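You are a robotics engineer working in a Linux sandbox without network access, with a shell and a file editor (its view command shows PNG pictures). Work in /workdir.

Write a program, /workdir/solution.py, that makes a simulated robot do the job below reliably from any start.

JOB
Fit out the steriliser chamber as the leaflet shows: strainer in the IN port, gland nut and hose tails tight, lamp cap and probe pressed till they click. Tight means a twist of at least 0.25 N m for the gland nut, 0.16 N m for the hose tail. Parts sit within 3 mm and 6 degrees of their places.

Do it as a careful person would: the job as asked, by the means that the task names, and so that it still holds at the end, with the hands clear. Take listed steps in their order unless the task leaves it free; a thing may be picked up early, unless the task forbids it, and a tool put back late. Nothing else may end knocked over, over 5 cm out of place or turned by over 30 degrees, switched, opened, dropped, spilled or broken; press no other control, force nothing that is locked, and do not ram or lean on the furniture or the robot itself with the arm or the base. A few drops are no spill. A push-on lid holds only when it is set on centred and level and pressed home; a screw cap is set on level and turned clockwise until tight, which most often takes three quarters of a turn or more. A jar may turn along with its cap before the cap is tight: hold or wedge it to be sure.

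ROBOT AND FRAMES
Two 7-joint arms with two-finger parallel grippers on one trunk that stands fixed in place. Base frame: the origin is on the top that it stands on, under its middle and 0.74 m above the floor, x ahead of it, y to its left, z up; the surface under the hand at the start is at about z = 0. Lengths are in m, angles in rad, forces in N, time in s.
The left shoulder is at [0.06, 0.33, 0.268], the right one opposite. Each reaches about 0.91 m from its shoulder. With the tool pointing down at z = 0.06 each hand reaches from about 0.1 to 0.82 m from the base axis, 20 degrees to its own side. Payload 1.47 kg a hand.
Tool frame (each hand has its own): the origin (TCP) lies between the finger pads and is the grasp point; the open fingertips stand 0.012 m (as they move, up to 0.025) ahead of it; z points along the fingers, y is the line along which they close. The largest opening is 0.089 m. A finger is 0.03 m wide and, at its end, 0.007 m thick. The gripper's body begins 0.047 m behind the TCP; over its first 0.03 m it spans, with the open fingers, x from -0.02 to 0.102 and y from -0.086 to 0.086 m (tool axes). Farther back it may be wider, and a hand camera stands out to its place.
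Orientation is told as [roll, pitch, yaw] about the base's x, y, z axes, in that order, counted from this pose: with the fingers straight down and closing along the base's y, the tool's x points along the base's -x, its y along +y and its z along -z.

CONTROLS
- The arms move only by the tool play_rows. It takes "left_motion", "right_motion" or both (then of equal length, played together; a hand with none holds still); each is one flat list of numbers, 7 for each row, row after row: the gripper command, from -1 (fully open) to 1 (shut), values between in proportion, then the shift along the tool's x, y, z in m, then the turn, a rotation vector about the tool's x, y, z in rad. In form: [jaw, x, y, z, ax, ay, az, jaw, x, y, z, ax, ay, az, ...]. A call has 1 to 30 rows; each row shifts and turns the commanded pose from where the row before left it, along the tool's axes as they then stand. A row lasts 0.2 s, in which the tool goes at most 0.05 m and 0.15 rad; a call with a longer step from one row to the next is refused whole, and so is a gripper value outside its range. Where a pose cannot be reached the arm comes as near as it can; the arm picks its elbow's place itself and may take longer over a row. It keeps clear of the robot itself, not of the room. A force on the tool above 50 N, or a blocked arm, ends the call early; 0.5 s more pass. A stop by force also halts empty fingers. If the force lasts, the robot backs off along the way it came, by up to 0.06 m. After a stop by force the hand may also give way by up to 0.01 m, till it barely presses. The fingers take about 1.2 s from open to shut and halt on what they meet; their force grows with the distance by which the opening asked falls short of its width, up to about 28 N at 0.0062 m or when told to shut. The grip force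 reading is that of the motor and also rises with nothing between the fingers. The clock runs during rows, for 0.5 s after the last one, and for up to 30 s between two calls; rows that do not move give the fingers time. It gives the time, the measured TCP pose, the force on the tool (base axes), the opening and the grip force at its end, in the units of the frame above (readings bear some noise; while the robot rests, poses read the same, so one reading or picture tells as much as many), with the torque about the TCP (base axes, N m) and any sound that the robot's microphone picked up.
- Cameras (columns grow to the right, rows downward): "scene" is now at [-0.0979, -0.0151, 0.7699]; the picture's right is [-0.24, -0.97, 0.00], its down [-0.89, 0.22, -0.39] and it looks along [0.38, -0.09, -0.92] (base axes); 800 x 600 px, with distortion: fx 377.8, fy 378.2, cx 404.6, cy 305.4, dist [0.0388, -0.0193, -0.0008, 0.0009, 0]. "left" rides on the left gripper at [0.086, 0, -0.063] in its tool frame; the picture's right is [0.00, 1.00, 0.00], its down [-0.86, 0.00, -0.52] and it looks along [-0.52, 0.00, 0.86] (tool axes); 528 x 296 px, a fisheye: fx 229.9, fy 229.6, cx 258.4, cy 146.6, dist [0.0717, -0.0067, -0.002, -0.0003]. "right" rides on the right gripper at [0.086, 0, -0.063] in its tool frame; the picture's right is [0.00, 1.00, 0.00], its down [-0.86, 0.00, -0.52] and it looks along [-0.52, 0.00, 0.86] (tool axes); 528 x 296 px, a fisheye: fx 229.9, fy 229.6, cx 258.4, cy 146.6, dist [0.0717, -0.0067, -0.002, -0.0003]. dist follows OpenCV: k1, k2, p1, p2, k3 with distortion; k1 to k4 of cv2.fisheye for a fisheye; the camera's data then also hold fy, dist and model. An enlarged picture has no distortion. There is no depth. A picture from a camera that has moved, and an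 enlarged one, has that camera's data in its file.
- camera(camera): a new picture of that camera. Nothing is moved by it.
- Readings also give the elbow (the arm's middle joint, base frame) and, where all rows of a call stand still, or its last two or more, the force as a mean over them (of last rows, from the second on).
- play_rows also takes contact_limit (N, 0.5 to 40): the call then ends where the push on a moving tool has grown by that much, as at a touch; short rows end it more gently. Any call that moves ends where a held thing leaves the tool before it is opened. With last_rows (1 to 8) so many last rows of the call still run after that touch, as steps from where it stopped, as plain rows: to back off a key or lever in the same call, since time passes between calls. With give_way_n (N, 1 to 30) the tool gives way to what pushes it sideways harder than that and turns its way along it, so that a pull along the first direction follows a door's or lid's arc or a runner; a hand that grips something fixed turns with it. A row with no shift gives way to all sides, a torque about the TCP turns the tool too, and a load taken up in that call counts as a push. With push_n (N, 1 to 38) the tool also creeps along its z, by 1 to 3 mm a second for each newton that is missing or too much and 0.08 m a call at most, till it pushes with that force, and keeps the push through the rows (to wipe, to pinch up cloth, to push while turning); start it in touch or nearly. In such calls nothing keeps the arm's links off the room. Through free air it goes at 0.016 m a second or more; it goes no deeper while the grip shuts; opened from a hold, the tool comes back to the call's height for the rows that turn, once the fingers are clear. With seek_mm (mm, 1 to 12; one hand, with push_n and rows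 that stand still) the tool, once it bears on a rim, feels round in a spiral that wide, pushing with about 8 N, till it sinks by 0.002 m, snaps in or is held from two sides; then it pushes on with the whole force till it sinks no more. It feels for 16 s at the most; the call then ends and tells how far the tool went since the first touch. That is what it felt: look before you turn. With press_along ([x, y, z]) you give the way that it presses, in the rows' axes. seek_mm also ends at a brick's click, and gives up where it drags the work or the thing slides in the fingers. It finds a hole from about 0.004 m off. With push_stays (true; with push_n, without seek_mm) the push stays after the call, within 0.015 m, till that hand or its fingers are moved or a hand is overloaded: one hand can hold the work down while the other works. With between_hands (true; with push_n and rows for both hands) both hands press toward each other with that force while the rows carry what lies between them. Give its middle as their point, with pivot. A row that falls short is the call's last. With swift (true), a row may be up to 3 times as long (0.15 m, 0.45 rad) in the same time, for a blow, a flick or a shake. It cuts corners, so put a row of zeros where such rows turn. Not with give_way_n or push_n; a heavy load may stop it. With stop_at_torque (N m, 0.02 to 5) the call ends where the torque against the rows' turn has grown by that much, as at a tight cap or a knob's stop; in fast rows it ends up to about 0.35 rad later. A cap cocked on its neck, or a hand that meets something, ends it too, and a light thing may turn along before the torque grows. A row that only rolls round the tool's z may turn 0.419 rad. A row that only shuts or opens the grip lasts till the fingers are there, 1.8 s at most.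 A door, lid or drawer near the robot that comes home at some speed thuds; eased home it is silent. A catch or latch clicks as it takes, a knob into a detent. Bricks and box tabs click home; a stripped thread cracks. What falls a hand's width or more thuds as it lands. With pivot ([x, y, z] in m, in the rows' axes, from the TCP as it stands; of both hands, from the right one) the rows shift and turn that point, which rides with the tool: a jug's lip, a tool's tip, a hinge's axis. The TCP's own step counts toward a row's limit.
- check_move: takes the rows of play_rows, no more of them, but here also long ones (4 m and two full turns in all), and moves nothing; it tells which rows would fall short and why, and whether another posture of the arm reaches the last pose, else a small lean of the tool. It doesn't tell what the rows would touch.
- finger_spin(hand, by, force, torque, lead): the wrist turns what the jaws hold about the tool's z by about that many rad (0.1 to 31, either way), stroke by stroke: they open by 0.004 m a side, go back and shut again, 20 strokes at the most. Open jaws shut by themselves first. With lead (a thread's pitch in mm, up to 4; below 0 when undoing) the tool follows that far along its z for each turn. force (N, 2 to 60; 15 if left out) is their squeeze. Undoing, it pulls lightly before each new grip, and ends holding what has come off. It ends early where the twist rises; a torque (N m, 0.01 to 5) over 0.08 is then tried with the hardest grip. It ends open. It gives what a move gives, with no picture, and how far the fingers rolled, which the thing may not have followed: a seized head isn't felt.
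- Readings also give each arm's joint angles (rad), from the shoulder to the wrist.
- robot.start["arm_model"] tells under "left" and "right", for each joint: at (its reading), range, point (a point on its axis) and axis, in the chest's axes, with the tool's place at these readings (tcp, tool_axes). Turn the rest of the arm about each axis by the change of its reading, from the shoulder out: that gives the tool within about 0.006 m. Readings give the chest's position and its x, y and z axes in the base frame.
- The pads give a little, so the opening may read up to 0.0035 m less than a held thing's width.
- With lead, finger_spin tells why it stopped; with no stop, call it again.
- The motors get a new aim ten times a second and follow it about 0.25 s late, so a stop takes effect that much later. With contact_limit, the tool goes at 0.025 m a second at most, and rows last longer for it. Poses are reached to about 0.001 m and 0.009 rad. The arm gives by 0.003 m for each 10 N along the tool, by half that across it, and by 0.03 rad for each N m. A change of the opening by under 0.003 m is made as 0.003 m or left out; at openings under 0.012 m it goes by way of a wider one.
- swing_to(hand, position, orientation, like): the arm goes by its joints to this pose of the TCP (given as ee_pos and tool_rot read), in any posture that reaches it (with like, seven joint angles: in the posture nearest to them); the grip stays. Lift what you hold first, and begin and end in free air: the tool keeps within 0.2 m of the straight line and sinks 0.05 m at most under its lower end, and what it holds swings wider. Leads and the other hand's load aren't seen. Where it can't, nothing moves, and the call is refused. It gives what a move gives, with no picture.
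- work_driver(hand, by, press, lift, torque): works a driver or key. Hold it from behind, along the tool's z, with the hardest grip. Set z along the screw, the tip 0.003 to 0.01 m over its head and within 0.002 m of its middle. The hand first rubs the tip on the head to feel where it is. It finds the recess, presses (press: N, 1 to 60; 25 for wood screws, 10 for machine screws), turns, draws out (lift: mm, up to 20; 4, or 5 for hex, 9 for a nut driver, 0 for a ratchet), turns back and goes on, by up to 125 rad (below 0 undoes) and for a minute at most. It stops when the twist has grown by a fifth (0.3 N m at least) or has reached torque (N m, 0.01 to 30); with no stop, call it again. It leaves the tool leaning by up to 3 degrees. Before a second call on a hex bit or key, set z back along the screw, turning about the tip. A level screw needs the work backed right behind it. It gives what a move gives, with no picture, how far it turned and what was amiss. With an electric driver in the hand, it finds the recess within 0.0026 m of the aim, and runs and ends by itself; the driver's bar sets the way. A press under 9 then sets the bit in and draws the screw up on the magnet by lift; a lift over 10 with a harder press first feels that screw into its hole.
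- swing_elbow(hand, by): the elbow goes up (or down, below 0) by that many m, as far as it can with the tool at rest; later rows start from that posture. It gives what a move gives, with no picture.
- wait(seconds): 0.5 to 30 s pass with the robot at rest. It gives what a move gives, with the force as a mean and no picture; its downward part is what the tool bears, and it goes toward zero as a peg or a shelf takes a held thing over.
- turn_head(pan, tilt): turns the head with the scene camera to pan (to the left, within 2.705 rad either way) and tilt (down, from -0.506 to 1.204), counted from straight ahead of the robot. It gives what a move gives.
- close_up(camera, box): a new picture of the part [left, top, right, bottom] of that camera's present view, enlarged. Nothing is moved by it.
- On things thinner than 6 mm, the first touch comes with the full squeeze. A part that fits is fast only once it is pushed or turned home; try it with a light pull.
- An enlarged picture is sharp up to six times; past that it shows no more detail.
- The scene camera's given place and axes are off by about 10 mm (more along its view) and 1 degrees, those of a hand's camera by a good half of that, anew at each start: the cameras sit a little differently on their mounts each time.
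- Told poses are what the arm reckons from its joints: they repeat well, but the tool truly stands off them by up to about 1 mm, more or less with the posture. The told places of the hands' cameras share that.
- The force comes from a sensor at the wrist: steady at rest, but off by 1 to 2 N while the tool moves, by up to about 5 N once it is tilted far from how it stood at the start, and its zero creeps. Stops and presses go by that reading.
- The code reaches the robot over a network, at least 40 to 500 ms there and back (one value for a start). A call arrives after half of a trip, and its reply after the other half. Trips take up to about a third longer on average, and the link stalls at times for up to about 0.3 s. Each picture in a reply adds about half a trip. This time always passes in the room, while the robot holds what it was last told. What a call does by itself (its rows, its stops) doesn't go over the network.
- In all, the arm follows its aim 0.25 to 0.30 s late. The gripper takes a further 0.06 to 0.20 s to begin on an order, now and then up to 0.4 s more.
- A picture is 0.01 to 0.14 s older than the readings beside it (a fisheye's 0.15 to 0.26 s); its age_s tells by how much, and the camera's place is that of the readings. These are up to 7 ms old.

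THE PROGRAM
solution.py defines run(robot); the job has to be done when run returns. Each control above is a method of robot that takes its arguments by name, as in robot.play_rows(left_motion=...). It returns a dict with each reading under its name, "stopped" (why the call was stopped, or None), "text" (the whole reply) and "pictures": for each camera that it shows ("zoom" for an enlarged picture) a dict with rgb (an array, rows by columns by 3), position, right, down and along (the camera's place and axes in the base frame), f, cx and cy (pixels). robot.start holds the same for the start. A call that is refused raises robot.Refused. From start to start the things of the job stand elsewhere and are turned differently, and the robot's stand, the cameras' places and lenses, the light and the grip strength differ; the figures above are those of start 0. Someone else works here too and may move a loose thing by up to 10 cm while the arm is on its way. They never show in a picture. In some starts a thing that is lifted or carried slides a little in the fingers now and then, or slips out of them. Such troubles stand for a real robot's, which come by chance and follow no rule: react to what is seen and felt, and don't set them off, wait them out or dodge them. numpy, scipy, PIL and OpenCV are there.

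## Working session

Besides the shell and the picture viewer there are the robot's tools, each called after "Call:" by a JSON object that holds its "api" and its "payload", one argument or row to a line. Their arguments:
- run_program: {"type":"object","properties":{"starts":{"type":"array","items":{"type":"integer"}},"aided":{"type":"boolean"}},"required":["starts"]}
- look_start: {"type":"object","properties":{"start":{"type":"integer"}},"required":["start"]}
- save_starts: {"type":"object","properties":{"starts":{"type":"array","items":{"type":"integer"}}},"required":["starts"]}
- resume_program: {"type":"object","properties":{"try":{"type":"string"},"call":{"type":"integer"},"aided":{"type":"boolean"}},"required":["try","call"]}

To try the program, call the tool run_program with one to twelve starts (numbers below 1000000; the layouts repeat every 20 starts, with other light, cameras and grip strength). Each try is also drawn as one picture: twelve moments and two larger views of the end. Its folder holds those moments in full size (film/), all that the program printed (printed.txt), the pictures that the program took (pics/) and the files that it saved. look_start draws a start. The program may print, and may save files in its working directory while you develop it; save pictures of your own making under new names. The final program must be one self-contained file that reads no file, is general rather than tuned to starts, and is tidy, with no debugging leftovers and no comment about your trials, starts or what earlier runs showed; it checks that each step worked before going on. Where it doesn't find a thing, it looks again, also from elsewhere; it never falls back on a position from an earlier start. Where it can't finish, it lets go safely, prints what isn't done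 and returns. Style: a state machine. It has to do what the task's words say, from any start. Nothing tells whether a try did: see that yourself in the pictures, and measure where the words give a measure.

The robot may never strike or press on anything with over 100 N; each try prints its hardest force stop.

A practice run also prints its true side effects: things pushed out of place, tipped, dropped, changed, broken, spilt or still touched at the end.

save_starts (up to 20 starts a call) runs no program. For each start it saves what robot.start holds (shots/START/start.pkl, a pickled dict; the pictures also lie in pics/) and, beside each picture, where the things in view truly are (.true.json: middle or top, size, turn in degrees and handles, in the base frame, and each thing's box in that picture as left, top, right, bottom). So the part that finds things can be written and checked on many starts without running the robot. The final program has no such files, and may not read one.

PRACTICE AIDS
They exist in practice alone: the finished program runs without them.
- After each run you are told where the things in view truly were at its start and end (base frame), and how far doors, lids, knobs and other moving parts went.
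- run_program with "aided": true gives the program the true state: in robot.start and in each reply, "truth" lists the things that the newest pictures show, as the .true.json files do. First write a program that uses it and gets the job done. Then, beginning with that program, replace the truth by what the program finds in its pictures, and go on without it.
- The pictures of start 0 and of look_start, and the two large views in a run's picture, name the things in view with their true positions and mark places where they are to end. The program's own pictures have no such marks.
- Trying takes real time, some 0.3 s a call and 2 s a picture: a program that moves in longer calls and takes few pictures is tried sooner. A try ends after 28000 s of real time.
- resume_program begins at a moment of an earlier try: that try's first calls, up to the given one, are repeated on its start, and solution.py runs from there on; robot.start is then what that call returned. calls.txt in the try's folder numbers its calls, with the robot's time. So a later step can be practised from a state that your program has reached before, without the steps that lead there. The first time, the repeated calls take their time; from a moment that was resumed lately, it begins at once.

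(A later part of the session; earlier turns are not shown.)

```bash
cd /workdir && cat src/k_hands.py src/l_job.py
```

```text
# ---------------------------------------------------------------- what the hands do

STILL = [np.zeros(6)] * 2
STROKE = 2.85       # the most that a part is turned with one grip


def feel_to(arm, goal, limit=4.0, step=0.0015):
    """Goes slowly to the goal; tells whether it touched something on the way."""
    stopped = arm.glide(goal, step=step, contact_limit=limit)
    if stopped and "left the tool" in stopped:
        raise Setback(f"the {arm.hand} hand lost what it held")
    return bool(stopped)


def lower(arm, depth, limit=4.0, step=0.0015):
    return depth > 0 and feel_to(arm, shifted(arm.aim, -UP * depth), limit, step)


def rise(arm, height):
    arm.move(shifted(arm.aim, UP * height))


def close_on(arm, kind, span):
    arm.grip(span - kind.squeeze)
    if kind is not SEAL and abs(arm.width - span) > 0.0035:
        raise Setback(f"the fingers did not close on the {kind.name}")


def foot_of(arm):
    """The height of the held part's foot."""
    return (arm.tool @ arm.hold)[2, 3]


def upright_at(arm, foot):
    """The aim that stands the held part upright with its foot at the point."""
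    held = arm.aim @ arm.hold
    return pose(foot, frame_along(held[:3, 2]).T @ held[:3, :3]) @ inverse(arm.hold)


def seek(arm):
    """Lets the arm feel round for the hole that the held part bears beside."""
    arm.play(STILL, push_n=8, seek_mm=4, press_along=(-UP @ arm.aim[:3, :3]).tolist())
    arm.aim = arm.tool


def tighten(arm, idle, torque):
    """Turns the gripped part on by small steps; tells whether its twist reached the torque and stayed there."""
    for steps in range(16):
        arm.glide(arm.aim @ pose(np.zeros(3), about_z(0.03)))
        if arm.twist - idle >= torque:
            arm.rig.settle()
            if arm.twist - idle >= 0.85 * torque:
                return True
        if steps > 6 and arm.twist - idle < 0.07:
            break
    return False


class Hands:
    def __init__(self, world, planner, eyes):
        self.world, self.planner, self.eyes = world, planner, eyes

    def approach(self, part, plan):
        """Goes to the part and looks at it and its neighbours; tells whether the planned grip still suits."""
        arm, expected = plan.arm, part.frame
        self.world.park(self.world.rig.other(arm))
        arm.grip(plan.opening)
        self.world.travel(arm, plan.take.above, plan.take.joints)
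        if not self.eyes.locate(arm, part):
            raise Setback(f"the {part.kind.name} is not where it was")
        for other in self.world.parts:
            loose = other is not part and not other.fitted and other.frame is not None and not other.in_block
            if loose and length(other.middle - part.middle) < 0.08:
                self.eyes.locate(arm, other, 0.01)
        tool = part.frame @ inverse(expected) @ plan.take.tool
        reach = same_pose(tool, plan.take.tool, 0.025, 0.3) and self.planner.best(
            arm, tool[None], plan.opening, self.planner.lift_for(part), part)
        if not reach or reach.cost > plan.take.cost + 0.8:
            return False
        plan.take = reach
        return True

    def take(self, part, plan):
        arm, kind, reach = plan.arm, part.kind, plan.take
        arm.move(reach.above)
        if feel_to(arm, reach.tool, step=0.003):
            raise Setback(f"the fingers met something on the way to the {kind.name}")
        if kind is SEAL:
            arm.grip(kind.width + 0.008)
            if lower(arm, 0.006, 2.5, 0.0007):
                rise(arm, 0.0012)
        close_on(arm, kind, kind.span(plan.grasp))
        arm.part, arm.hold = part, inverse(plan.grasp)
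        arm.move(reach.above, step=0.012)
        self.make_sure(arm)

    @staticmethod
    def make_sure(arm):
        if not arm.holding:
            raise Setback(f"the {arm.part.kind.name} is not in the hand")

    def carry(self, arm, reach):
        self.world.travel(arm, reach.above, reach.joints)
        self.make_sure(arm)

    @staticmethod
    def let_go(arm):
        part, arm.part = arm.part, None
        part.frame = arm.tool @ arm.hold
        arm.grip(part.kind.span(inverse(arm.hold)) + 0.008)

    def set_down(self, arm, reach):
        """Lowers the held part from above the reach until it bears, and leaves it there."""
        part = arm.part
        near = shifted(reach.tool, 0.2 * (reach.above - reach.tool)[:3, 3])
        if feel_to(arm, near, step=0.003) and part.kind.hole:
            seek(arm)
        feel_to(arm, shifted(reach.tool, UP * -0.004), 2.5)
        self.let_go(arm)
        part.frame = part.kind.settled(part.frame, max(part.kind.lowest(reach.tool @ arm.hold), 0))
        part.moves += 1
        arm.move(reach.above)

    def put_back(self, arm, plan):
        """Returns the held part to where it was taken from, or else to an open place, or else to whatever is below."""
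        part = arm.part
        frames = [shifted(part.frame, (spot - part.middle) * [1, 1, 0]) for spot in self.planner.free_spots(part, 3)]
        reaches = [plan.take]
        if frames and not part.in_block:
            reaches.append(self.planner.best(arm, np.array(frames) @ plan.grasp, plan.opening, 0.05, part))
        for reach in filter(None, reaches):
            try:
                self.carry(arm, reach)
            except Unreachable:
                continue
            self.set_down(arm, reach)
            return
        lower(arm, part.kind.lowest(arm.aim @ arm.hold), step=0.003)

    def line_up(self, arm, step):
        """Brings the held part upright to just over its way in; returns where that begins."""
        for _ in range(3):
            mouth = self.eyes.measure(arm, step)
            goal = upright_at(arm, mouth + UP * 0.014)
            if same_pose(goal, arm.aim, 0.003, 0.02):
                break
            arm.move(goal)
        arm.move(upright_at(arm, mouth + UP * 0.004))
        return mouth

    def insert(self, arm, step, deep):
        """Lowers the held part into its place until its foot is that deep or it bears; returns the place."""
        for _ in range(3):
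            mouth = self.line_up(arm, step)
            over, inside = arm.aim, step.inside + mouth[2] - step.entry
            if step.kind is SEAL:
                lower(arm, foot_of(arm) - mouth[2] + 0.0005, 2.5, 0.0007)
                return mouth
            for _ in range(2):
                if lower(arm, foot_of(arm) - max(inside - 0.004, deep)) and foot_of(arm) > inside:
                    seek(arm)
                else:
                    break
            if foot_of(arm) < inside and length(((arm.tool @ arm.hold)[:3, 3] - mouth)[:2]) < 0.007:
                if not step.torque and not step.press:
                    if lower(arm, foot_of(arm) - deep - 0.006, 4, 0.003):
                        lower(arm, foot_of(arm) - deep - 0.006, 8)
                    lower(arm, foot_of(arm) - deep, 3)
                elif step.press:
                    lower(arm, foot_of(arm) - deep, 5)
                return mouth
            arm.move(shifted(over, UP * 0.01), step=0.006)
            self.make_sure(arm)
        raise Setback(f"the {step.kind.name} does not go in")

    def window(self, arm, part, tool):
        """How far the tool can roll back and forth from this pose without touching anything."""
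        rolls = np.arange(-60, 61) * 0.1
        joints = arm.chain.solve(tool, arm.joints)[0] + np.outer(rolls, np.eye(7)[6])
        other = self.world.rig.other(arm)
        solids = self.world.things(part) + self.world.arm_solids(other, other.joints)
        tools = tool @ pose(np.zeros(3), about_z(rolls))
        tips, rest, links = self.world.clearance(arm, tools, joints, part.kind.width + 0.008, solids)
        free = (tips > 0) & (rest > 0.002) & (links > -0.005)
        free &= (joints[:, 6] > arm.chain.low[6] + 0.15) & (joints[:, 6] < arm.chain.high[6] - 0.15)
        free[60] = True
        runs = ndimage.label(free)[0]
        return rolls[runs == runs[60]][[0, -1]]

    def grip_in_place(self, arm, part):
        """Brings the open fingers round a part that stands in the chamber."""
        grasp, opening = grasp_frame(part.kind, part.frame, 0, None), part.kind.width + 0.008
        if feel_to(arm, self.hover(arm, part, grips_on(part.frame[None], grasp), opening, 0.04), step=0.003):
            raise Setback(f"the fingers met something on the way to the {part.kind.name}")

    def screw(self, arm, step, part, place):
        """Turns a part that sits on its thread clockwise, stroke by stroke, until it is tight."""
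        kind, lead = step.kind, step.pitch / (2 * np.pi)
        grasp = grasp_frame(kind, np.eye(4), 0, None)
        first_foot = foot_of(arm) if arm.part else part.frame[2, 3]
        yaw = yaw_of(arm.aim) + np.pi

        def tool_at(roll, foot):
            return pose([*place[:2], max(foot, step.home)], about_z(yaw - roll)) @ grasp
        low, high = self.window(arm, part, tool_at(0, step.home))
        if high - low < 0.5:
            raise Unreachable(f"the {arm.hand} hand has no room to turn the {kind.name}")
        roll, turned = 0.0, 0.0
        if arm.part:
            roll = turned = min(high, 1.5)
            axis = pose(place - UP * lead * roll, about_z(-roll)) @ pose(-place)
            if arm.glide(axis @ arm.aim, angle=0.1, stop_at_torque=0.12):
                roll = turned = wrap(yaw - yaw_of(arm.aim) - np.pi)
            self.let_go(arm)
        low = max(low, min(high, roll + 1.5) - STROKE)
        high = min(high, low + STROKE)
        stiff = False
        for _ in range(int(40 / (high - low))):
            arm.move(tool_at(low, first_foot - lead * turned), angle=0.35)
            idle = arm.twist
            close_on(arm, kind, kind.width)
            if stiff:
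                tight = tighten(arm, idle, step.torque)
                stiff = arm.twist - idle > 0.12
            else:
                goal = tool_at(high, first_foot - lead * (turned + high - low))
                tight, stiff = False, bool(arm.glide(goal, angle=0.1, stop_at_torque=0.12))
            turned += wrap(yaw - low - STROKE / 2 - yaw_of(arm.aim) - np.pi) + STROKE / 2
            D['turned'] = turned, arm.twist - idle, low, high
            arm.grip(kind.width + 0.008)
            if tight:
                return
        raise Setback(f"the {kind.name} does not get tight")

    def hover(self, arm, part, tools, opening, height):
        """Brings the fingers to that height over the handiest of the poses, which it returns."""
        reach = self.planner.best(arm, tools, opening, height + 0.01, part)
        if not reach:
            raise Unreachable(f"the {arm.hand} hand cannot get at the {part.kind.name}")
        arm.grip(opening)
        self.world.travel(arm, reach.above, reach.joints)
        rise(arm, -0.01)
        return reach.tool

    def over_top(self, arm, step, part):
        """Brings the shut fingertips just over a part in the chamber; returns the tool's height with the part at home."""
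        home = seat_of(step, arm.chamber)[:3, 3] + UP * (step.kind.height + fingertip(0))
        self.hover(arm, part, pose(home + UP * 0.001, [tool_rotation(yaw) for yaw in SPINS]), 0.0,
                   max(part.frame[2, 3] - step.home, 0) + 0.005)
        return home[2]

    def nudge_down(self, arm, step, part):
        """Pushes lightly on a part that has not slid all the way in."""
        home, over = self.over_top(arm, step, part), arm.aim
        if lower(arm, arm.aim[2, 3] - home, 4, 0.001):
            lower(arm, arm.aim[2, 3] - home, 8, 0.001)
        D['pressed'] = arm.tool[2, 3] - home, 0
        arm.move(shifted(over, UP * 0.01))

    def click_home(self, arm, step, part):
        """Presses the part down, harder and harder; tells whether it clicked, or else bears the hardest push at its depth.

        The arm bends aside under the load, which would jam the part, so the aim follows any push from the side."""
        rig = self.world.rig
        home, over, idle, clicks = self.over_top(arm, step, part), arm.aim, arm.force, rig.clicks
        lower(arm, arm.aim[2, 3] - home, 5, 0.001)
        for _ in range(26):
            load = arm.force - idle
            if rig.clicks > clicks or load[2] > 45.5 or arm.tool[2, 3] < home - 0.003:
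                break
            if arm.glide(shifted(arm.aim, vec(*0.0002 * load[:2], -np.clip(0.0003 * (48 - load[2]), 0.001, 0.0025)))):
                break
        done = rig.clicks > clicks or abs(arm.tool[2, 3] - home) < 0.0005
        D['pressed'] = arm.tool[2, 3] - home, rig.clicks - clicks
        arm.move(shifted(over, UP * 0.01), step=0.012)
        return done

    def ease_on(self, arm, step, part):
        """Strokes the high side of a tipped seal outward over the sleeve's rim, then pushes it down beside the sleeve."""
        lean, bearing = attitude(part.frame)
        low_side, rim = vec(math.cos(bearing), math.sin(bearing), 0), apply(arm.chamber, UP[None] * step.entry)[0]
        yaws = bearing + np.pi / 2 + np.add.outer([0, np.pi], [0, -0.3, 0.3]).ravel() if lean > 0.1 else SPINS
        top = part.middle[2] + 0.0165 * math.sin(lean) + 0.004 - rim[2]
        tools = pose(rim + UP * (fingertip(0) + 0.001), [tool_rotation(yaw) for yaw in yaws])
        over_rim = self.hover(arm, part, tools, 0.0, max(top, 0) + 0.003)
        if part.middle[2] > rim[2] - 0.004:
            arm.move(shifted(arm.aim, -0.003 * low_side * (lean > 0.1)))
            for _ in range(2):
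                if not feel_to(arm, shifted(over_rim, -0.009 * low_side * (lean > 0.1)), 6, 0.001):
                    break
            rise(arm, 0.008)
        opening = SLEEVE.width + 0.003
        arm.grip(opening)
        arm.move(shifted(over_rim, UP * (0.008 + fingertip(opening) - fingertip(0))))
        lower(arm, arm.aim[2, 3] - fingertip(opening) - step.home - SEAL.height + 0.001, 5, 0.001)
        D['pressed'] = arm.tool[2, 3] - fingertip(opening) - step.home - SEAL.height, 0
        rise(arm, 0.02)


# ---------------------------------------------------------------- the job

class State(enum.Enum):
    LOOK_ROUND = enum.auto()
    CALIBRATE = enum.auto()
    FIND_PARTS = enum.auto()
    CHOOSE = enum.auto()
    TAKE = enum.auto()
    SET_DOWN = enum.auto()
    INSERT = enum.auto()
    SCREW = enum.auto()
    PRESS = enum.auto()
    CHECK = enum.auto()
    RECOVER = enum.auto()
    LEAVE = enum.auto()
    DONE = enum.auto()


class Job:
    """The state machine: each state is the method of that name, and returns the next state."""

    PATIENCE = 14       # setbacks and new plans for one step of the leaflet

    def __init__(self, robot):
        self.rig = Rig(robot)
        self.world = World(self.rig)
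        self.planner = Planner(self.world)
        self.eyes = Eyes(self.world, self.planner)
        self.scout = Scout(self.world, self.eyes)
        self.hands = Hands(self.world, self.planner, self.eyes)
        self.calibrated = False
        self.crowded = None     # parts to be moved away before the chamber is built up beside them
        self.plan = None        # how the part in work is to be moved
        self.moving = None      # that part
        self.arm = None         # the arm that did the latest work
        self.place = None       # where the part of this step went in, once it is in the chamber
        self.finished = False   # whether it has since been tightened or has clicked
        self.tries = 0

    @property
    def index(self):
        return next((i for i, part in enumerate(self.world.parts) if not part.fitted), None)

    @property
    def step(self):
        return STEPS[self.index]

    @property
    def part(self):
        return self.world.parts[self.index]

    def run(self, state=State.LOOK_ROUND):
        while state is not State.DONE:
            try:
                state = getattr(self, state.name.lower())()
            except (Setback, self.rig.robot.Refused, ValueError) as setback:
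                print(f"{state.name}: {setback}")
                self.learn_from(state, setback)
                self.tries += 1
                state = State.RECOVER
            except OutOfTime:
                print(f"{state.name}: the time is up")
                state = State.LEAVE
            if self.tries > self.PATIENCE and state is not State.DONE:
                state = State.LEAVE

    def learn_from(self, state, setback):
        """Makes the planner shy of the pose at which something went wrong."""
        reach = {State.TAKE: "take", State.SET_DOWN: "put", State.INSERT: "put"}.get(state)
        if reach:
            cost = 20 if isinstance(setback, Unreachable) else 0.7
            self.planner.shunned.append((self.plan.arm, getattr(self.plan, reach).tool, cost))
        elif state in (State.SCREW, State.PRESS) and isinstance(setback, Unreachable):
            self.arm = self.rig.other(self.arm)

    def look_round(self):
        self.scout.look_round()
        return State.CALIBRATE

    def calibrate(self):
        for arm in self.rig.arms:
            self.eyes.calibrate(arm)
            self.world.park(arm)
        self.scout.calibrate()
        self.calibrated = True
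        return State.FIND_PARTS

    def find_parts(self):
        if not self.scout.find_parts(self.part):
            self.tries += 4
            raise Setback(f"the {self.part.kind.name} is not to be found")
        return State.CHOOSE

    def choose(self):
        if self.index is None:
            return State.LEAVE
        if self.part.frame is None:
            return State.FIND_PARTS
        if self.crowded is None:
            self.crowded = [part for part in self.world.parts[self.index + 1:]
                            if part.frame is not None and not part.in_block and self.planner.hemmed_in(part)]
        self.plan = None
        while self.crowded and not self.plan:
            self.moving = self.crowded[-1]
            if self.moving.frame is not None and not self.moving.moves and self.tries < 6:
                self.plan = self.planner.plan(self.moving)
            if not self.plan:
                self.crowded.pop()
        if not self.plan:
            self.moving, self.plan = self.part, self.planner.plan(self.part, self.step)
        if not self.plan:
            self.tries += 2
            self.planner.shunned.clear()
            raise Setback(f"there is no way to take the {self.part.kind.name}")
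        self.arm = self.plan.arm
        return State.TAKE

    def take(self):
        if not self.hands.approach(self.moving, self.plan):
            self.tries += 1
            return State.CHOOSE
        self.hands.take(self.moving, self.plan)
        return State.INSERT if self.plan.target.fits else State.SET_DOWN

    def set_down(self):
        self.hands.carry(self.arm, self.plan.put)
        self.hands.set_down(self.arm, self.plan.put)
        self.tries += self.moving.moves > 2
        return State.CHOOSE

    def insert(self):
        clicks = self.rig.clicks
        self.hands.carry(self.arm, self.plan.put)
        self.place = self.hands.insert(self.arm, self.step, self.plan.target.frames[0, 2, 3])
        self.finished = self.step.press and self.rig.clicks > clicks
        if self.step.torque:
            return State.SCREW
        self.hands.let_go(self.arm)
        return State.CHECK

    def screw(self):
        if not self.arm.part:
            self.hands.grip_in_place(self.arm, self.part)
        self.hands.screw(self.arm, self.step, self.part, self.place)
        self.finished = True
        return State.CHECK

    def press(self):
        self.tries += 2
        if self.step.press:
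            self.finished = self.hands.click_home(self.arm, self.step, self.part)
        elif self.step.kind is SEAL:
            self.hands.ease_on(self.arm, self.step, self.part)
        else:
            self.hands.nudge_down(self.arm, self.step, self.part)
        return State.CHECK

    def check(self):
        step, part = self.step, self.part
        self.world.park(self.rig.other(self.arm))
        part.frame = self.eyes.inspect_round(self.arm, step)
        if part.frame is None:
            self.place = None
            self.world.dropped.add(part.kind)
            raise Setback(f"the {part.kind.name} is not in its place")
        seated = part.frame[2, 3] < step.home + 0.0025 and attitude(part.frame)[0] < 0.1
        if step.torque and not (self.finished and seated):
            self.tries += 4 * self.finished
            return State.SCREW
        if not self.finished and (step.press or not seated):
            return State.PRESS
        part.fitted, part.frame = True, seat_of(step, self.world.chamber)
        self.place, self.finished, self.tries = None, False, 0
        return State.CHOOSE

    def recover(self):
        self.free_the_hands()
        if not self.calibrated:
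            return State.LOOK_ROUND
        return State.FIND_PARTS if self.place is None else State.CHECK

    def free_the_hands(self):
        """Leaves what is held where it is safe, and draws the fingers up and away."""
        for arm in self.rig.arms:
            if arm.part and not arm.holding:
                self.world.dropped.add(arm.part.kind)
                arm.part.frame = arm.part = None
            if arm.part and self.place is None:
                self.hands.put_back(arm, self.plan)
            if arm.part:
                self.hands.let_go(arm)
            if arm.tool[2, 3] < 0.2:
                arm.grip(max(arm.opening, arm.width + 0.008))
                feel_to(arm, shifted(arm.aim, UP * 0.06), 10, 0.005)

    def leave(self):
        self.rig.deadline = np.inf
        for action in (self.free_the_hands, self.scout.clear_the_view):
            try:
                action()
            except (Setback, self.rig.robot.Refused) as setback:
                print(f"LEAVE: {setback}")
        undone = [step.name for step, part in zip(STEPS, self.world.parts) if not part.fitted]
        print("Not done: " + "; ".join(undone) if undone else "The chamber is fitted out.")
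        return State.DONE


def run(robot):
    Job(robot).run()
```

```bash
cd /workdir && cat src/i_eyes.py src/j_scout.py
```

```text
# ---------------------------------------------------------------- looking closely

RECOGNISED, CERTAIN = 0.28, 0.45
# How the seal can rest on the sleeve: its middle aside of and above its place, and its lean.
SEAL_RESTS = ((0, 0, 0), (0, 0.003, 0), (0, 0.013, 0), (0.0005, 0.004, 0.22), (0.0015, 0.007, 0.4), (0.003, 0.008, 0.56))


@dataclass
class Sighting:
    score: float
    kind: Kind
    frame: np.ndarray
    close: bool = False

    @property
    def middle(self):
        return self.kind.middle(self.frame)


def axis_points(kind, frame):
    return apply(frame, np.outer([0, kind.height], UP))


def yaw_of(frame):
    return math.atan2(frame[1, 0], frame[0, 0])


def filled(view, kind, frames):
    """The share of the part that has its colour in the picture, at each of the poses."""
    return sample(view.likeness(kind.colour), view.project(apply(frames, kind.core))).mean(-1)


def tinted(view, kind, frame):
    """The share of what nothing hides of the part that has its colour in the picture."""
    points = apply(frame, kind.core)
    points = points[view.visible(points)]
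    return view.at(view.likeness(kind.colour), points).mean() if len(points) else 0.0


def standing_out(view, kind, frame):
    """By how much more the part's colour shows within its outline than just round it."""
    shape = view.covered(placed(kind.solids, frame))
    millimetres = 1000 * length(kind.middle(frame) - view.eye) / view.focal[0] * cv2.distanceTransform(1 - shape, cv2.DIST_L2, 3)
    far = length(kind.middle(frame) - view.eye)
    free = view.covered([solid for solid in view.blockers if length(solid.frame[:3, 3] - view.eye) < far]) == 0
    inside, around = free & (shape > 0), free & (millimetres > 1.2) & (millimetres < 4)
    likeness = view.likeness(kind.colour)
    if inside.sum() <= 0.3 * shape.sum() or not around.any():
        return 0.0
    return likeness[inside].mean() - likeness[around].mean()


def resemblance(view, kind, frame):
    """How well the picture shows such a part at the pose, by its outline and its colour, from 0 to 1."""
    relative = inverse(view.frame) @ frame
    outline = Outline(view, kind.solids, relative, 0.001).agreement(relative[None], 0.0005)[0]
    return float(outline if kind is SLEEVE else outline * np.clip(standing_out(view, kind, frame) / 0.45, 0, 1))


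def recognise(view, kind, frames, reach):
    """Fits a resting part to the picture, within reach of one of the poses."""
    def merit(trials):
        return 0.4 * filled(view, kind, trials) - unusual(trials[0])

    def unusual(frame):
        return 0.06 * (frame[2, 2] < -0.7)

    def fit(rough):
        middle = kind.middle(rough)

        def moved(values):
            return pose(middle + values[:3], about_z(values[3])) @ shifted(rough, -middle)
        values, _ = refine([(view, kind.solids, lambda v: inverse(view.frame) @ moved(v))], np.zeros(4),
                           vec(0.005, 0.005, 0.0005, 0.15), [0.003, 0.002, 0.001, 0.0007], 0.001)
        return Sighting(resemblance(view, kind, moved(values)) - unusual(rough), kind, moved(values * [1, 1, 0, 1]))
    rough = sweep(view, kind.solids, frames, spread_over(reach, reach, 0, step=0.002), 0.002, 0.002, merit)
    return max(map(fit, rough[:4]), key=lambda sighting: sighting.score)


def white_of(view, chamber):
    """The tones in which a view shows the chamber's plate."""
    points = apply(chamber, spread_over(0.06, 0.105, 0, step=0.005) + vec(-0.0175, 0, 0.009))
    return np.median(view.at(view.tones(), points[view.behind(placed(CHAMBER[1:], chamber)).visible(points)]), 0)


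class Eyes:
    def __init__(self, world, planner):
        self.world, self.planner = world, planner

    def vantage(self, arm, target, yaws, tilts, distance):
        """A pose from which the arm's camera looks at the target, or None."""
        cameras = np.array([tool_rotation(yaw, tilt) for yaw in yaws for tilt in tilts]) @ CAMERA_MOUNT[:3, :3]
        tools = pose(target - distance * cameras[:, :, 2], cameras) @ inverse(CAMERA_MOUNT)
        return self.planner.best(arm, tools, max(arm.opening, arm.width), 0.0)

    def face(self, arm, target, yaws, tilts, distance):
        reach = self.vantage(arm, target, yaws, tilts, distance)
        if not reach:
            raise Unreachable(f"the {arm.hand} hand cannot get to where it should look from")
        self.world.travel(arm, reach.tool, reach.joints)

    def calibrate(self, arm):
        """Finds how the camera sits, from the fingers and the chamber seen from two sides."""
        spread = vec(0.03, 0.03, 0.2, 0.005, 0.005, 0.008, 0.01, 0.01, 0.01)
        prior = np.r_[self.world.chamber[:2, 3], yaw_of(self.world.chamber), np.zeros(6)]
        values, sightings, side = prior.copy(), [], arm.chain.side
        arm.calibration = Calibration()

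        def see(view, solids, relative):
            view.frame = view.told @ nudge(values[3:])
            sightings.append((view, solids, relative))

        for yaws, tilts, distance, opening in ((vec(0, -0.25 * side), (0.4,), 0.28, 0.03),
                                               (side * vec(1.3, 1.6), (0, -0.2), 0.24, 0.01)):
            target, first = vec(*values[:2], 0.05), not sightings
            arm.grip(opening)
            self.face(arm, target, yaws, tilts, distance)
            view, fingers = arm.look(target, 0.13), finger_solids(arm.width)
            close = arm.look(apply(arm.aim, UP[None] * 0.012), 0.04)
            close.blockers = close.blockers[len(fingers):]
            if first:
                shifts = spread_over(0.014, 0.014, 0.024, step=0.002) @ close.frame[:3, :3].T
                found = sweep(close, fingers, [close.tool], shifts, 0.002, 0.002)[0]
                values[3:6] = (close.tool - found)[:3, 3] @ close.frame[:3, :3]
            see(close, fingers, lambda v: inverse(CAMERA_MOUNT @ nudge(v[3:])))
            values, _ = refine(sightings, values, spread, [0.002, 0.001], prior=prior)
            see(view, CHAMBER, lambda v, told=view.told: inverse(told @ nudge(v[3:])) @ standing(v))
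            if first:
                turned = [standing(prior[:3] + UP * yaw) for yaw in np.arange(-0.12, 0.13, 0.03)]
                found = sweep(view, CHAMBER, turned, spread_over(0.052, 0.052, 0, step=0.004), 0.004, 0.005)[0]
                values[:3] = *found[:2, 3], yaw_of(found)
            values, share = refine(sightings, values, spread, [0.005, 0.003, 0.002, 0.001, 0.0008], prior=prior)
        if share < 0.35:
            raise Setback(f"the {arm.hand} camera does not show the chamber as expected")
        view.frame = view.told @ nudge(values[3:])
        arm.chamber = self.world.chamber = standing(values)
        arm.calibration = Calibration(nudge(values[3:]), white_of(view, arm.chamber))
        return share

    def locate(self, arm, part, reach=0.018):
        """Looks closely for a part near where it is thought to rest; notes its pose and tells if it is there."""
        kind, frame = part.kind, part.frame
        view = arm.look(axis_points(kind, frame), kind.radius + reach + 0.005).behind(self.world.things(part))
        lean, bearing = attitude(frame)
        place = vec(*part.middle[:2], kind.lowest(frame))
        sightings = [recognise(view, kind, kind.rests(place, [lean], bearing + np.arange(-4, 5) * 0.1), reach)]
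        if sightings[0].score < CERTAIN and not part.in_block:
            sightings.append(recognise(view, kind, kind.rests(place), reach))
        best = max(sightings, key=lambda sighting: sighting.score)
        if best.score > RECOGNISED:
            part.frame = best.frame
        return best.score > RECOGNISED

    def built(self):
        """The chamber's solids with the parts that are in it, in its own frame."""
        return CHAMBER + [solid for step, part in zip(STEPS, self.world.parts) if part.fitted
                          for solid in placed(part.kind.solids, seat_of(step, np.eye(4)))]

    def chamber_in(self, view, arm):
        """The chamber's pose as this very picture shows it."""
        to_camera = inverse(view.frame)
        shift, _ = refine([(view, self.built(), lambda v: to_camera @ shifted(arm.chamber, v))], np.zeros(3),
                          vec(0.002, 0.002, 0.0007), [0.003, 0.0015, 0.0008], 0.001)
        return shifted(arm.chamber, shift)

    def measure(self, arm, step):
        """With a part held over its place: notes how it lies in the hand, and returns where its way in begins."""
        kind, entry = arm.part.kind, vec(*step.place, step.entry)[None]
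        points = np.vstack([axis_points(kind, arm.aim @ arm.hold), apply(arm.chamber, entry) - UP * 0.02])
        view = arm.look(points, kind.radius + 0.012)
        arm.hold = self.hold_in(view.behind(placed(self.built(), arm.chamber)), arm)
        view = view.behind(placed(kind.solids, view.tool @ arm.hold))
        chamber = self.chamber_in(view, arm)
        mouth = apply(chamber, entry)[0]
        return mouth + self.sleeve_lean(view, chamber) if kind is SEAL else mouth

    @staticmethod
    def hold_in(view, arm):
        """The held part's pose in the tool frame; between the pads it may have slid and tipped."""
        kind, to_camera = arm.part.kind, inverse(view.frame) @ view.tool
        pads, middle = pose(UP * (fingertip(kind.width) - 0.006)), pose(UP * kind.height / 2)
        squash = np.diag([1, arm.width / kind.width + 0.01 if kind is SEAL else 1, 1, 1])

        def moved(values, hold):
            return pads @ nudge(values) @ inverse(pads) @ hold

        def fit(hold):
            def seen(values):
                """The size is left free, as it tells the distance too poorly."""
                return to_camera @ moved(values, hold) @ middle @ np.diag([*[1 + values[6]] * 3, 1]) @ inverse(middle) @ squash
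            values, share = refine([(view, kind.solids, seen)], np.zeros(7), vec(0.001, 0.0003, 0.0012, 0.005, 0.04, 0.005, 0.03),
                                   [0.003, 0.002, 0.0012, 0.0008], 0.001)
            return share, moved(values, hold)
        share, hold = fit(arm.hold)
        if share < 0.45:
            tipped = [view.tool @ moved(np.eye(6)[4] * tip, arm.hold) for tip in np.arange(-8, 9) * 0.04]
            slides = spread_over(0.006, 0, 0.009, step=0.001) @ view.tool[:3, :3].T
            rough = sweep(view, kind.solids, tipped @ squash, slides, 0.001, 0.001,
                          lambda _: -length(slides * [25, 25, 10]))[0] @ inverse(squash)
            slid_share, slid = fit(inverse(view.tool) @ rough)
            if slid_share > 1.3 * share:
                share, hold = slid_share, slid
        D['share'] = share
        return hold

    @staticmethod
    def sleeve_lean(view, chamber):
        """How far the top of the sleeve, which stands loosely in the neck, is off the neck's axis."""
        seat, view = seat_of(STEPS[0], chamber), view.behind(placed(CHAMBER, chamber))
        shift, _ = refine([(view, SLEEVE.solids, lambda v: inverse(view.frame) @ shifted(seat, v))], np.zeros(3),
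                          vec(0.001, 0.001, 0.0002), [0.002, 0.001, 0.0006], 0.0007)
        return shift * [1, 1, 0]

    def inspect_round(self, arm, step):
        """Draws the hand up and inspects the step's part, from other sides too if it is not seen at first."""
        top = seat_of(step, arm.chamber)[:3, 3] + UP * step.kind.height
        if length(arm.aim[:3, 3] - top) < 0.1:
            arm.move(shifted(arm.aim, UP * max(top[2] + 0.055 - arm.aim[2, 3], 0)), step=0.012)
            if (frame := self.inspect(arm, step)) is not None:
                return frame
        for yaws in (vec(-0.4, 0, 0.4), arm.chain.side * vec(1.2, 1.6, 2.0)):
            self.face(arm, top, yaws, (0.2,), 0.24)
            if (frame := self.inspect(arm, step)) is not None:
                return frame
        return None

    def inspect(self, arm, step):
        """The pose of the step's part in the chamber, or None if it is not seen there."""
        kind, seat = step.kind, seat_of(step, arm.chamber)
        view = arm.look(apply(seat, UP[None] * max(kind.height - 0.015, 0)), kind.radius + 0.03)
        chamber = self.chamber_in(view.behind(placed(kind.solids, seat)), arm)
        view, seat = view.behind(placed(self.built(), chamber)), seat_of(step, chamber)
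        if kind is SEAL:
            frames = [shifted(seat, UP * 0.004) @ pose(np.zeros(3), about_z(bearing)) @ pose([aside, 0, above], about_y(lean))
                      @ pose(UP * -0.004) for aside, above, lean in SEAL_RESTS for bearing in (SPINS if lean else [0])]
            shifts, spread = spread_over(0.001, 0.001, 0.001, step=0.001), vec(0.001, 0.001, 0.002, 0.1, 0.1, 0.001)
        else:
            frames, shifts = [seat], np.outer(np.arange(-0.002, step.entry - step.home + 0.004, 0.001)[:30], UP)
            spread = vec(0.0005, 0.0005, 0.002, 0.01, 0.01, 0.001)
        rough = sweep(view, kind.solids, frames, shifts, 0.0015, 0.001)[0]
        values, share = refine([(view, kind.solids, lambda v: inverse(view.frame) @ rough @ nudge(v))], np.zeros(6), spread,
                               [0.002, 0.0012, 0.0008], 0.001)
        frame = rough @ nudge(values)
        D['share'] = share; D['tint'] = tinted(view, kind, frame)
        return frame if share + (0.1 if kind is SLEEVE else 0.3 * tinted(view, kind, frame)) > 0.4 else None


# ---------------------------------------------------------------- finding things on the table

CELL = 0.003
TABLE_X, TABLE_Y = np.arange(-0.09, 0.7, CELL), np.arange(-0.75, 0.55, CELL)
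TABLE = grid(TABLE_X, TABLE_Y, [0.0])
COARSE, COARSE_SHAPE = grid(TABLE_X[::3], TABLE_Y[::3], [0.0]), (len(TABLE_X[::3]), -1)


def peaks(view, image, height, size, count):
    """Places on the table over which an image of the view is strongest, in patches of about that size."""
    chart = view.at(image, TABLE + UP * height).reshape(len(TABLE_X), -1)
    chart = ndimage.gaussian_filter(chart, size / 3 / CELL)
    tops = np.flatnonzero((chart == ndimage.maximum_filter(chart, int(size / CELL) | 1)) & (chart > 0.06))
    return TABLE[tops[np.argsort(-chart.flat[tops])[:count]]]


def find_standing(view, solids, places, yaws, reach, step, colour=None):
    """A large thing that stands within reach of one of the places; returns its pose and how well it is seen there."""
    frames = [standing([*place[:2], yaw]) for place in places for yaw in yaws]
    if not frames:
        return None, 0.0
    core = 0.1 * solids[0].frame[:3, 3] + 0.9 * solids[0].skin(0.03)

    def tinted(trials):
        return sample(view.likeness(colour), view.project(apply(trials, core))).mean(-1) if colour else np.ones(len(trials))
    found = sweep(view, solids, frames, spread_over(*reach, 0, step=step), step, 2.5 * step, tinted)[0]
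    values, _ = refine([(view, solids, lambda v: inverse(view.frame) @ standing(v))], [*found[:2, 3], yaw_of(found)],
                       vec(0.02, 0.02, 0.1), [2 * step, step, 0.003], 0.005)
    found, relative = standing(values), inverse(view.frame) @ standing(values)
    return found, Outline(view, solids, relative, 0.005).agreement(relative[None], 0.002)[0] * tinted(found[None])[0]


class Scout:
    """Finds the things on the table, with the scene camera and, where that is not enough, with the hands' cameras."""

    def __init__(self, world, eyes):
        self.world, self.rig, self.eyes = world, world.rig, eyes

    def clear_the_view(self):
        for arm in self.rig.arms:
            self.world.park(arm)
        return [solid for arm in self.rig.arms for solid in self.world.arm_solids(arm, arm.joints)[:4]]

    def look_round(self):
        """A first look, which is exact enough to move the arms over the table."""
        world, rig = self.world, self.rig
        world.scenery = [box((0, 900), (-700, 600), (0, 150)), box((450, 900), (-500, 400), (0, 275))]
        self.clear_the_view()
        for pan in (0.0, -0.25, 0.25):
            rig.call("turn_head", pan=pan, tilt=1.1)
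            view = rig.look()
            world.leaflet, leaflet = find_standing(view, LEAFLET, [(0.6, -0.05)], np.arange(-7, 8) * 0.04, (0.2, 0.33), 0.006)
            world.chamber, chamber = find_standing(view.behind(placed(LEAFLET, world.leaflet)), CHAMBER, [(0.32, -0.03)],
                                                   np.arange(-3, 4) * 0.06, (0.17, 0.3), 0.005)
            if min(leaflet, chamber) > RECOGNISED:
                rig.calibration.white = white_of(view, world.chamber)
                self.find_boxes(view)
                world.scenery += [box((0, 900), (-700, 600), (0, 50))]
                if world.block is not None:
                    world.scenery += placed([box((-110, 110), (-35, 35), (0, 130))], world.block)
                return
        raise Setback("the chamber and its leaflet are not to be seen")

    def calibrate(self):
        """Finds how the scene camera sits, from the chamber whose place the hands have measured."""
        chamber = self.world.chamber
        self.rig.calibration = Calibration()
        view = self.rig.look(chamber[:3, 3] + UP * 0.04, 0.15)
        found = sweep(view, CHAMBER, [chamber], spread_over(0.054, 0.054, 0, step=0.003), 0.003, 0.004)[0]
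        values, _ = refine([(view, CHAMBER, lambda v: inverse(view.told @ nudge(v)) @ chamber)],
                           np.r_[(chamber - found)[:3, 3] @ view.frame[:3, :3], 0, 0, 0], np.repeat([0.012, 0.017], 3),
                           [0.005, 0.003, 0.002, 0.001], prior=np.zeros(6))
        view.frame = view.told @ nudge(values)
        self.rig.calibration = Calibration(nudge(values), white_of(view, chamber))
        leaflet = self.world.leaflet
        self.world.leaflet, _ = find_standing(self.rig.look(), LEAFLET, [leaflet[:2, 3]],
                                              yaw_of(leaflet) + np.arange(-2, 3) * 0.03, (0.06, 0.06), 0.004)

    def find_boxes(self, view):
        """The wooden block and the carton."""
        view = view.behind(placed(LEAFLET, self.world.leaflet))
        brown = view.likeness(BROWN) * (1 - view.covered(view.blockers))
        yaws = np.arange(0, np.pi, 0.07)
        carton, score = find_standing(view, CARTON, peaks(view, brown, 0.08, 0.15, 2), yaws, (0.06, 0.06), 0.006, BROWN)
        self.world.scenery = placed(CARTON, carton) if score > RECOGNISED else []
        view = view.behind(self.world.scenery)
        brown *= 1 - cv2.dilate(view.covered(self.world.scenery), np.ones((15, 15)))
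        block, score = find_standing(view, BLOCK, peaks(view, brown, 0.028, 0.1, 3), yaws, (0.04, 0.04), 0.004, BROWN)
        self.world.block = block if score > RECOGNISED else None

    def sight(self, view, kinds):
        """All that looks like one of these kinds of part in an enlarged picture."""
        world, edges = self.world, view.tensor()[..., 0]
        busy = np.minimum(3 * cv2.GaussianBlur(edges / (edges + 4), (0, 0), 4), 1) * (1 - view.covered(view.blockers))
        sightings = []
        for kind in kinds:
            if kind.hole and world.block is not None:
                for spot in apply(world.block, np.array([[kind.hole, 0, 0.006], [-kind.hole, 0, 0.006]])):
                    if view.visible(spot[None] + UP * kind.height)[0]:
                        sightings.append(recognise(view.behind(placed(BLOCK, world.block)), kind, [kind.resting(spot)], 0.004))
            if not kind.hole or kind in world.dropped:
                for spot in peaks(view, view.likeness(kind.colour) * busy, kind.radius, kind.width, 4):
                    spot[2] = world.floor(spot)
                    frames = kind.rests(spot, [LEVEL] if kind.hole else None)
                    sightings.append(recognise(view, kind, frames, 0.01 + kind.height / 4))
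        fixed = world.upright_things()
        return [sighting for sighting in sightings if sighting.score > 0.6 * RECOGNISED
                and nearest(apply(sighting.frame, sighting.kind.core)[None], fixed)[0] > -0.004]

    @staticmethod
    def assign(sightings, parts):
        """Gives each part the best sighting of its kind, and no place to two parts."""
        chosen = {}
        for sighting in sorted(sightings, key=lambda sighting: -sighting.score):
            waiting = [part for part in parts if part.kind is sighting.kind and part not in chosen]
            if waiting and not any(length((sighting.middle - other.middle)[:2]) < 0.7 * (sighting.kind.radius + other.kind.radius)
                                   for other in chosen.values()):
                chosen[waiting[0]] = sighting
        for part in parts:
            part.frame = chosen[part].frame if part in chosen else None
        return chosen

    def overview(self):
        """Enlarged pictures of the whole table from the scene camera and from the parked hands."""
        world, rig = self.world, self.rig
        arms = self.clear_the_view()
        self.find_boxes(rig.look())
        views = [rig.look(spot, 0.19).behind(arms) for spot in grid([0.12, 0.42], [-0.5, -0.23, 0.04, 0.31], [0.0])]
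        views += [arm.look(vec(x, 0.5 * arm.chain.side, 0), 0.15) for arm in rig.arms for x in (0.07, 0.28)]
        return [view.behind(world.upright_things()) for view in views]

    def look_over(self, spot):
        """A picture of a spot from a hand above it, as steeply as can be, or None."""
        for tilt in (-0.3, 0.0, 0.3):
            options = [(reach, arm) for arm in self.rig.arms
                       if (reach := self.eyes.vantage(arm, spot, SPINS[::2], [tilt], 0.32))]
            for reach, arm in sorted(options, key=lambda option: option[0].cost):
                try:
                    self.world.park(self.rig.other(arm))
                    self.world.travel(arm, reach.tool, reach.joints)
                    return arm.look(spot, 0.11).behind(self.world.upright_things())
                except Unreachable:
                    continue
        return None

    def chart(self, views):
        """Notes where something else than the mat shows; returns how much each place calls for a closer look."""
        seen, bare = np.zeros((2, len(COARSE)), bool)
        solids = self.world.things()
        for view in views:
            visible = view.behind(solids).visible(COARSE)
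            seen |= visible
            bare |= visible & (view.at(view.likeness(MAT), COARSE) > 0.3)
        foreign = ndimage.binary_opening((seen & ~bare).reshape(COARSE_SHAPE), np.ones((2, 2))).ravel()
        self.world.foreign = COARSE[foreign]
        free = np.min([solid.distance(COARSE + UP * 0.015) for solid in solids], 0) > 0
        within = (np.abs(COARSE[:, 0] - 0.28) < 0.3) & (np.abs(COARSE[:, 1] + 0.1) < 0.55) & (COARSE[:, 0] < self.reach_x())
        return np.where(seen, 0.03, 1.0) * free * within * ~foreign

    def reach_x(self):
        """Nothing lies behind the leaflet."""
        across = (COARSE - self.world.leaflet[:3, 3]) @ self.world.leaflet[:3, 1]
        return np.where(np.abs(across) < 0.25, self.world.leaflet[0, 3] - 0.09, np.inf)

    def find_parts(self, needed):
        """Finds all loose parts, and searches on for the needed one; tells whether that one was found."""
        parts = [part for part in self.world.parts if not part.fitted]
        kinds = list(dict.fromkeys(part.kind for part in parts))
        views = self.overview()
        sightings = [sighting for view in views for sighting in self.sight(view, kinds)]
        chosen = self.assign(sightings, parts)
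        calling = self.chart(views)
        for looks in range(20):
            doubtful = [sighting for sighting in chosen.values() if sighting.score < CERTAIN and not sighting.close]
            if doubtful:
                spot = doubtful[0].middle
            elif len(chosen) < len(parts) and (needed not in chosen or looks < 5):
                spot = COARSE[ndimage.gaussian_filter(calling.reshape(COARSE_SHAPE), 4).argmax()]
            else:
                break
            calling[length(COARSE - spot) < 0.1] *= 0.01
            view = self.look_over(spot)
            closer = self.sight(view, kinds) if view else doubtful[:1]
            for sighting in closer:
                sighting.close = True
            sightings = [sighting for sighting in sightings if not doubtful or length(sighting.middle - spot) > 0.03]
            sightings += [sighting for sighting in closer if sighting.score > RECOGNISED]
            chosen = self.assign(sightings, parts)
        return needed in chosen
```

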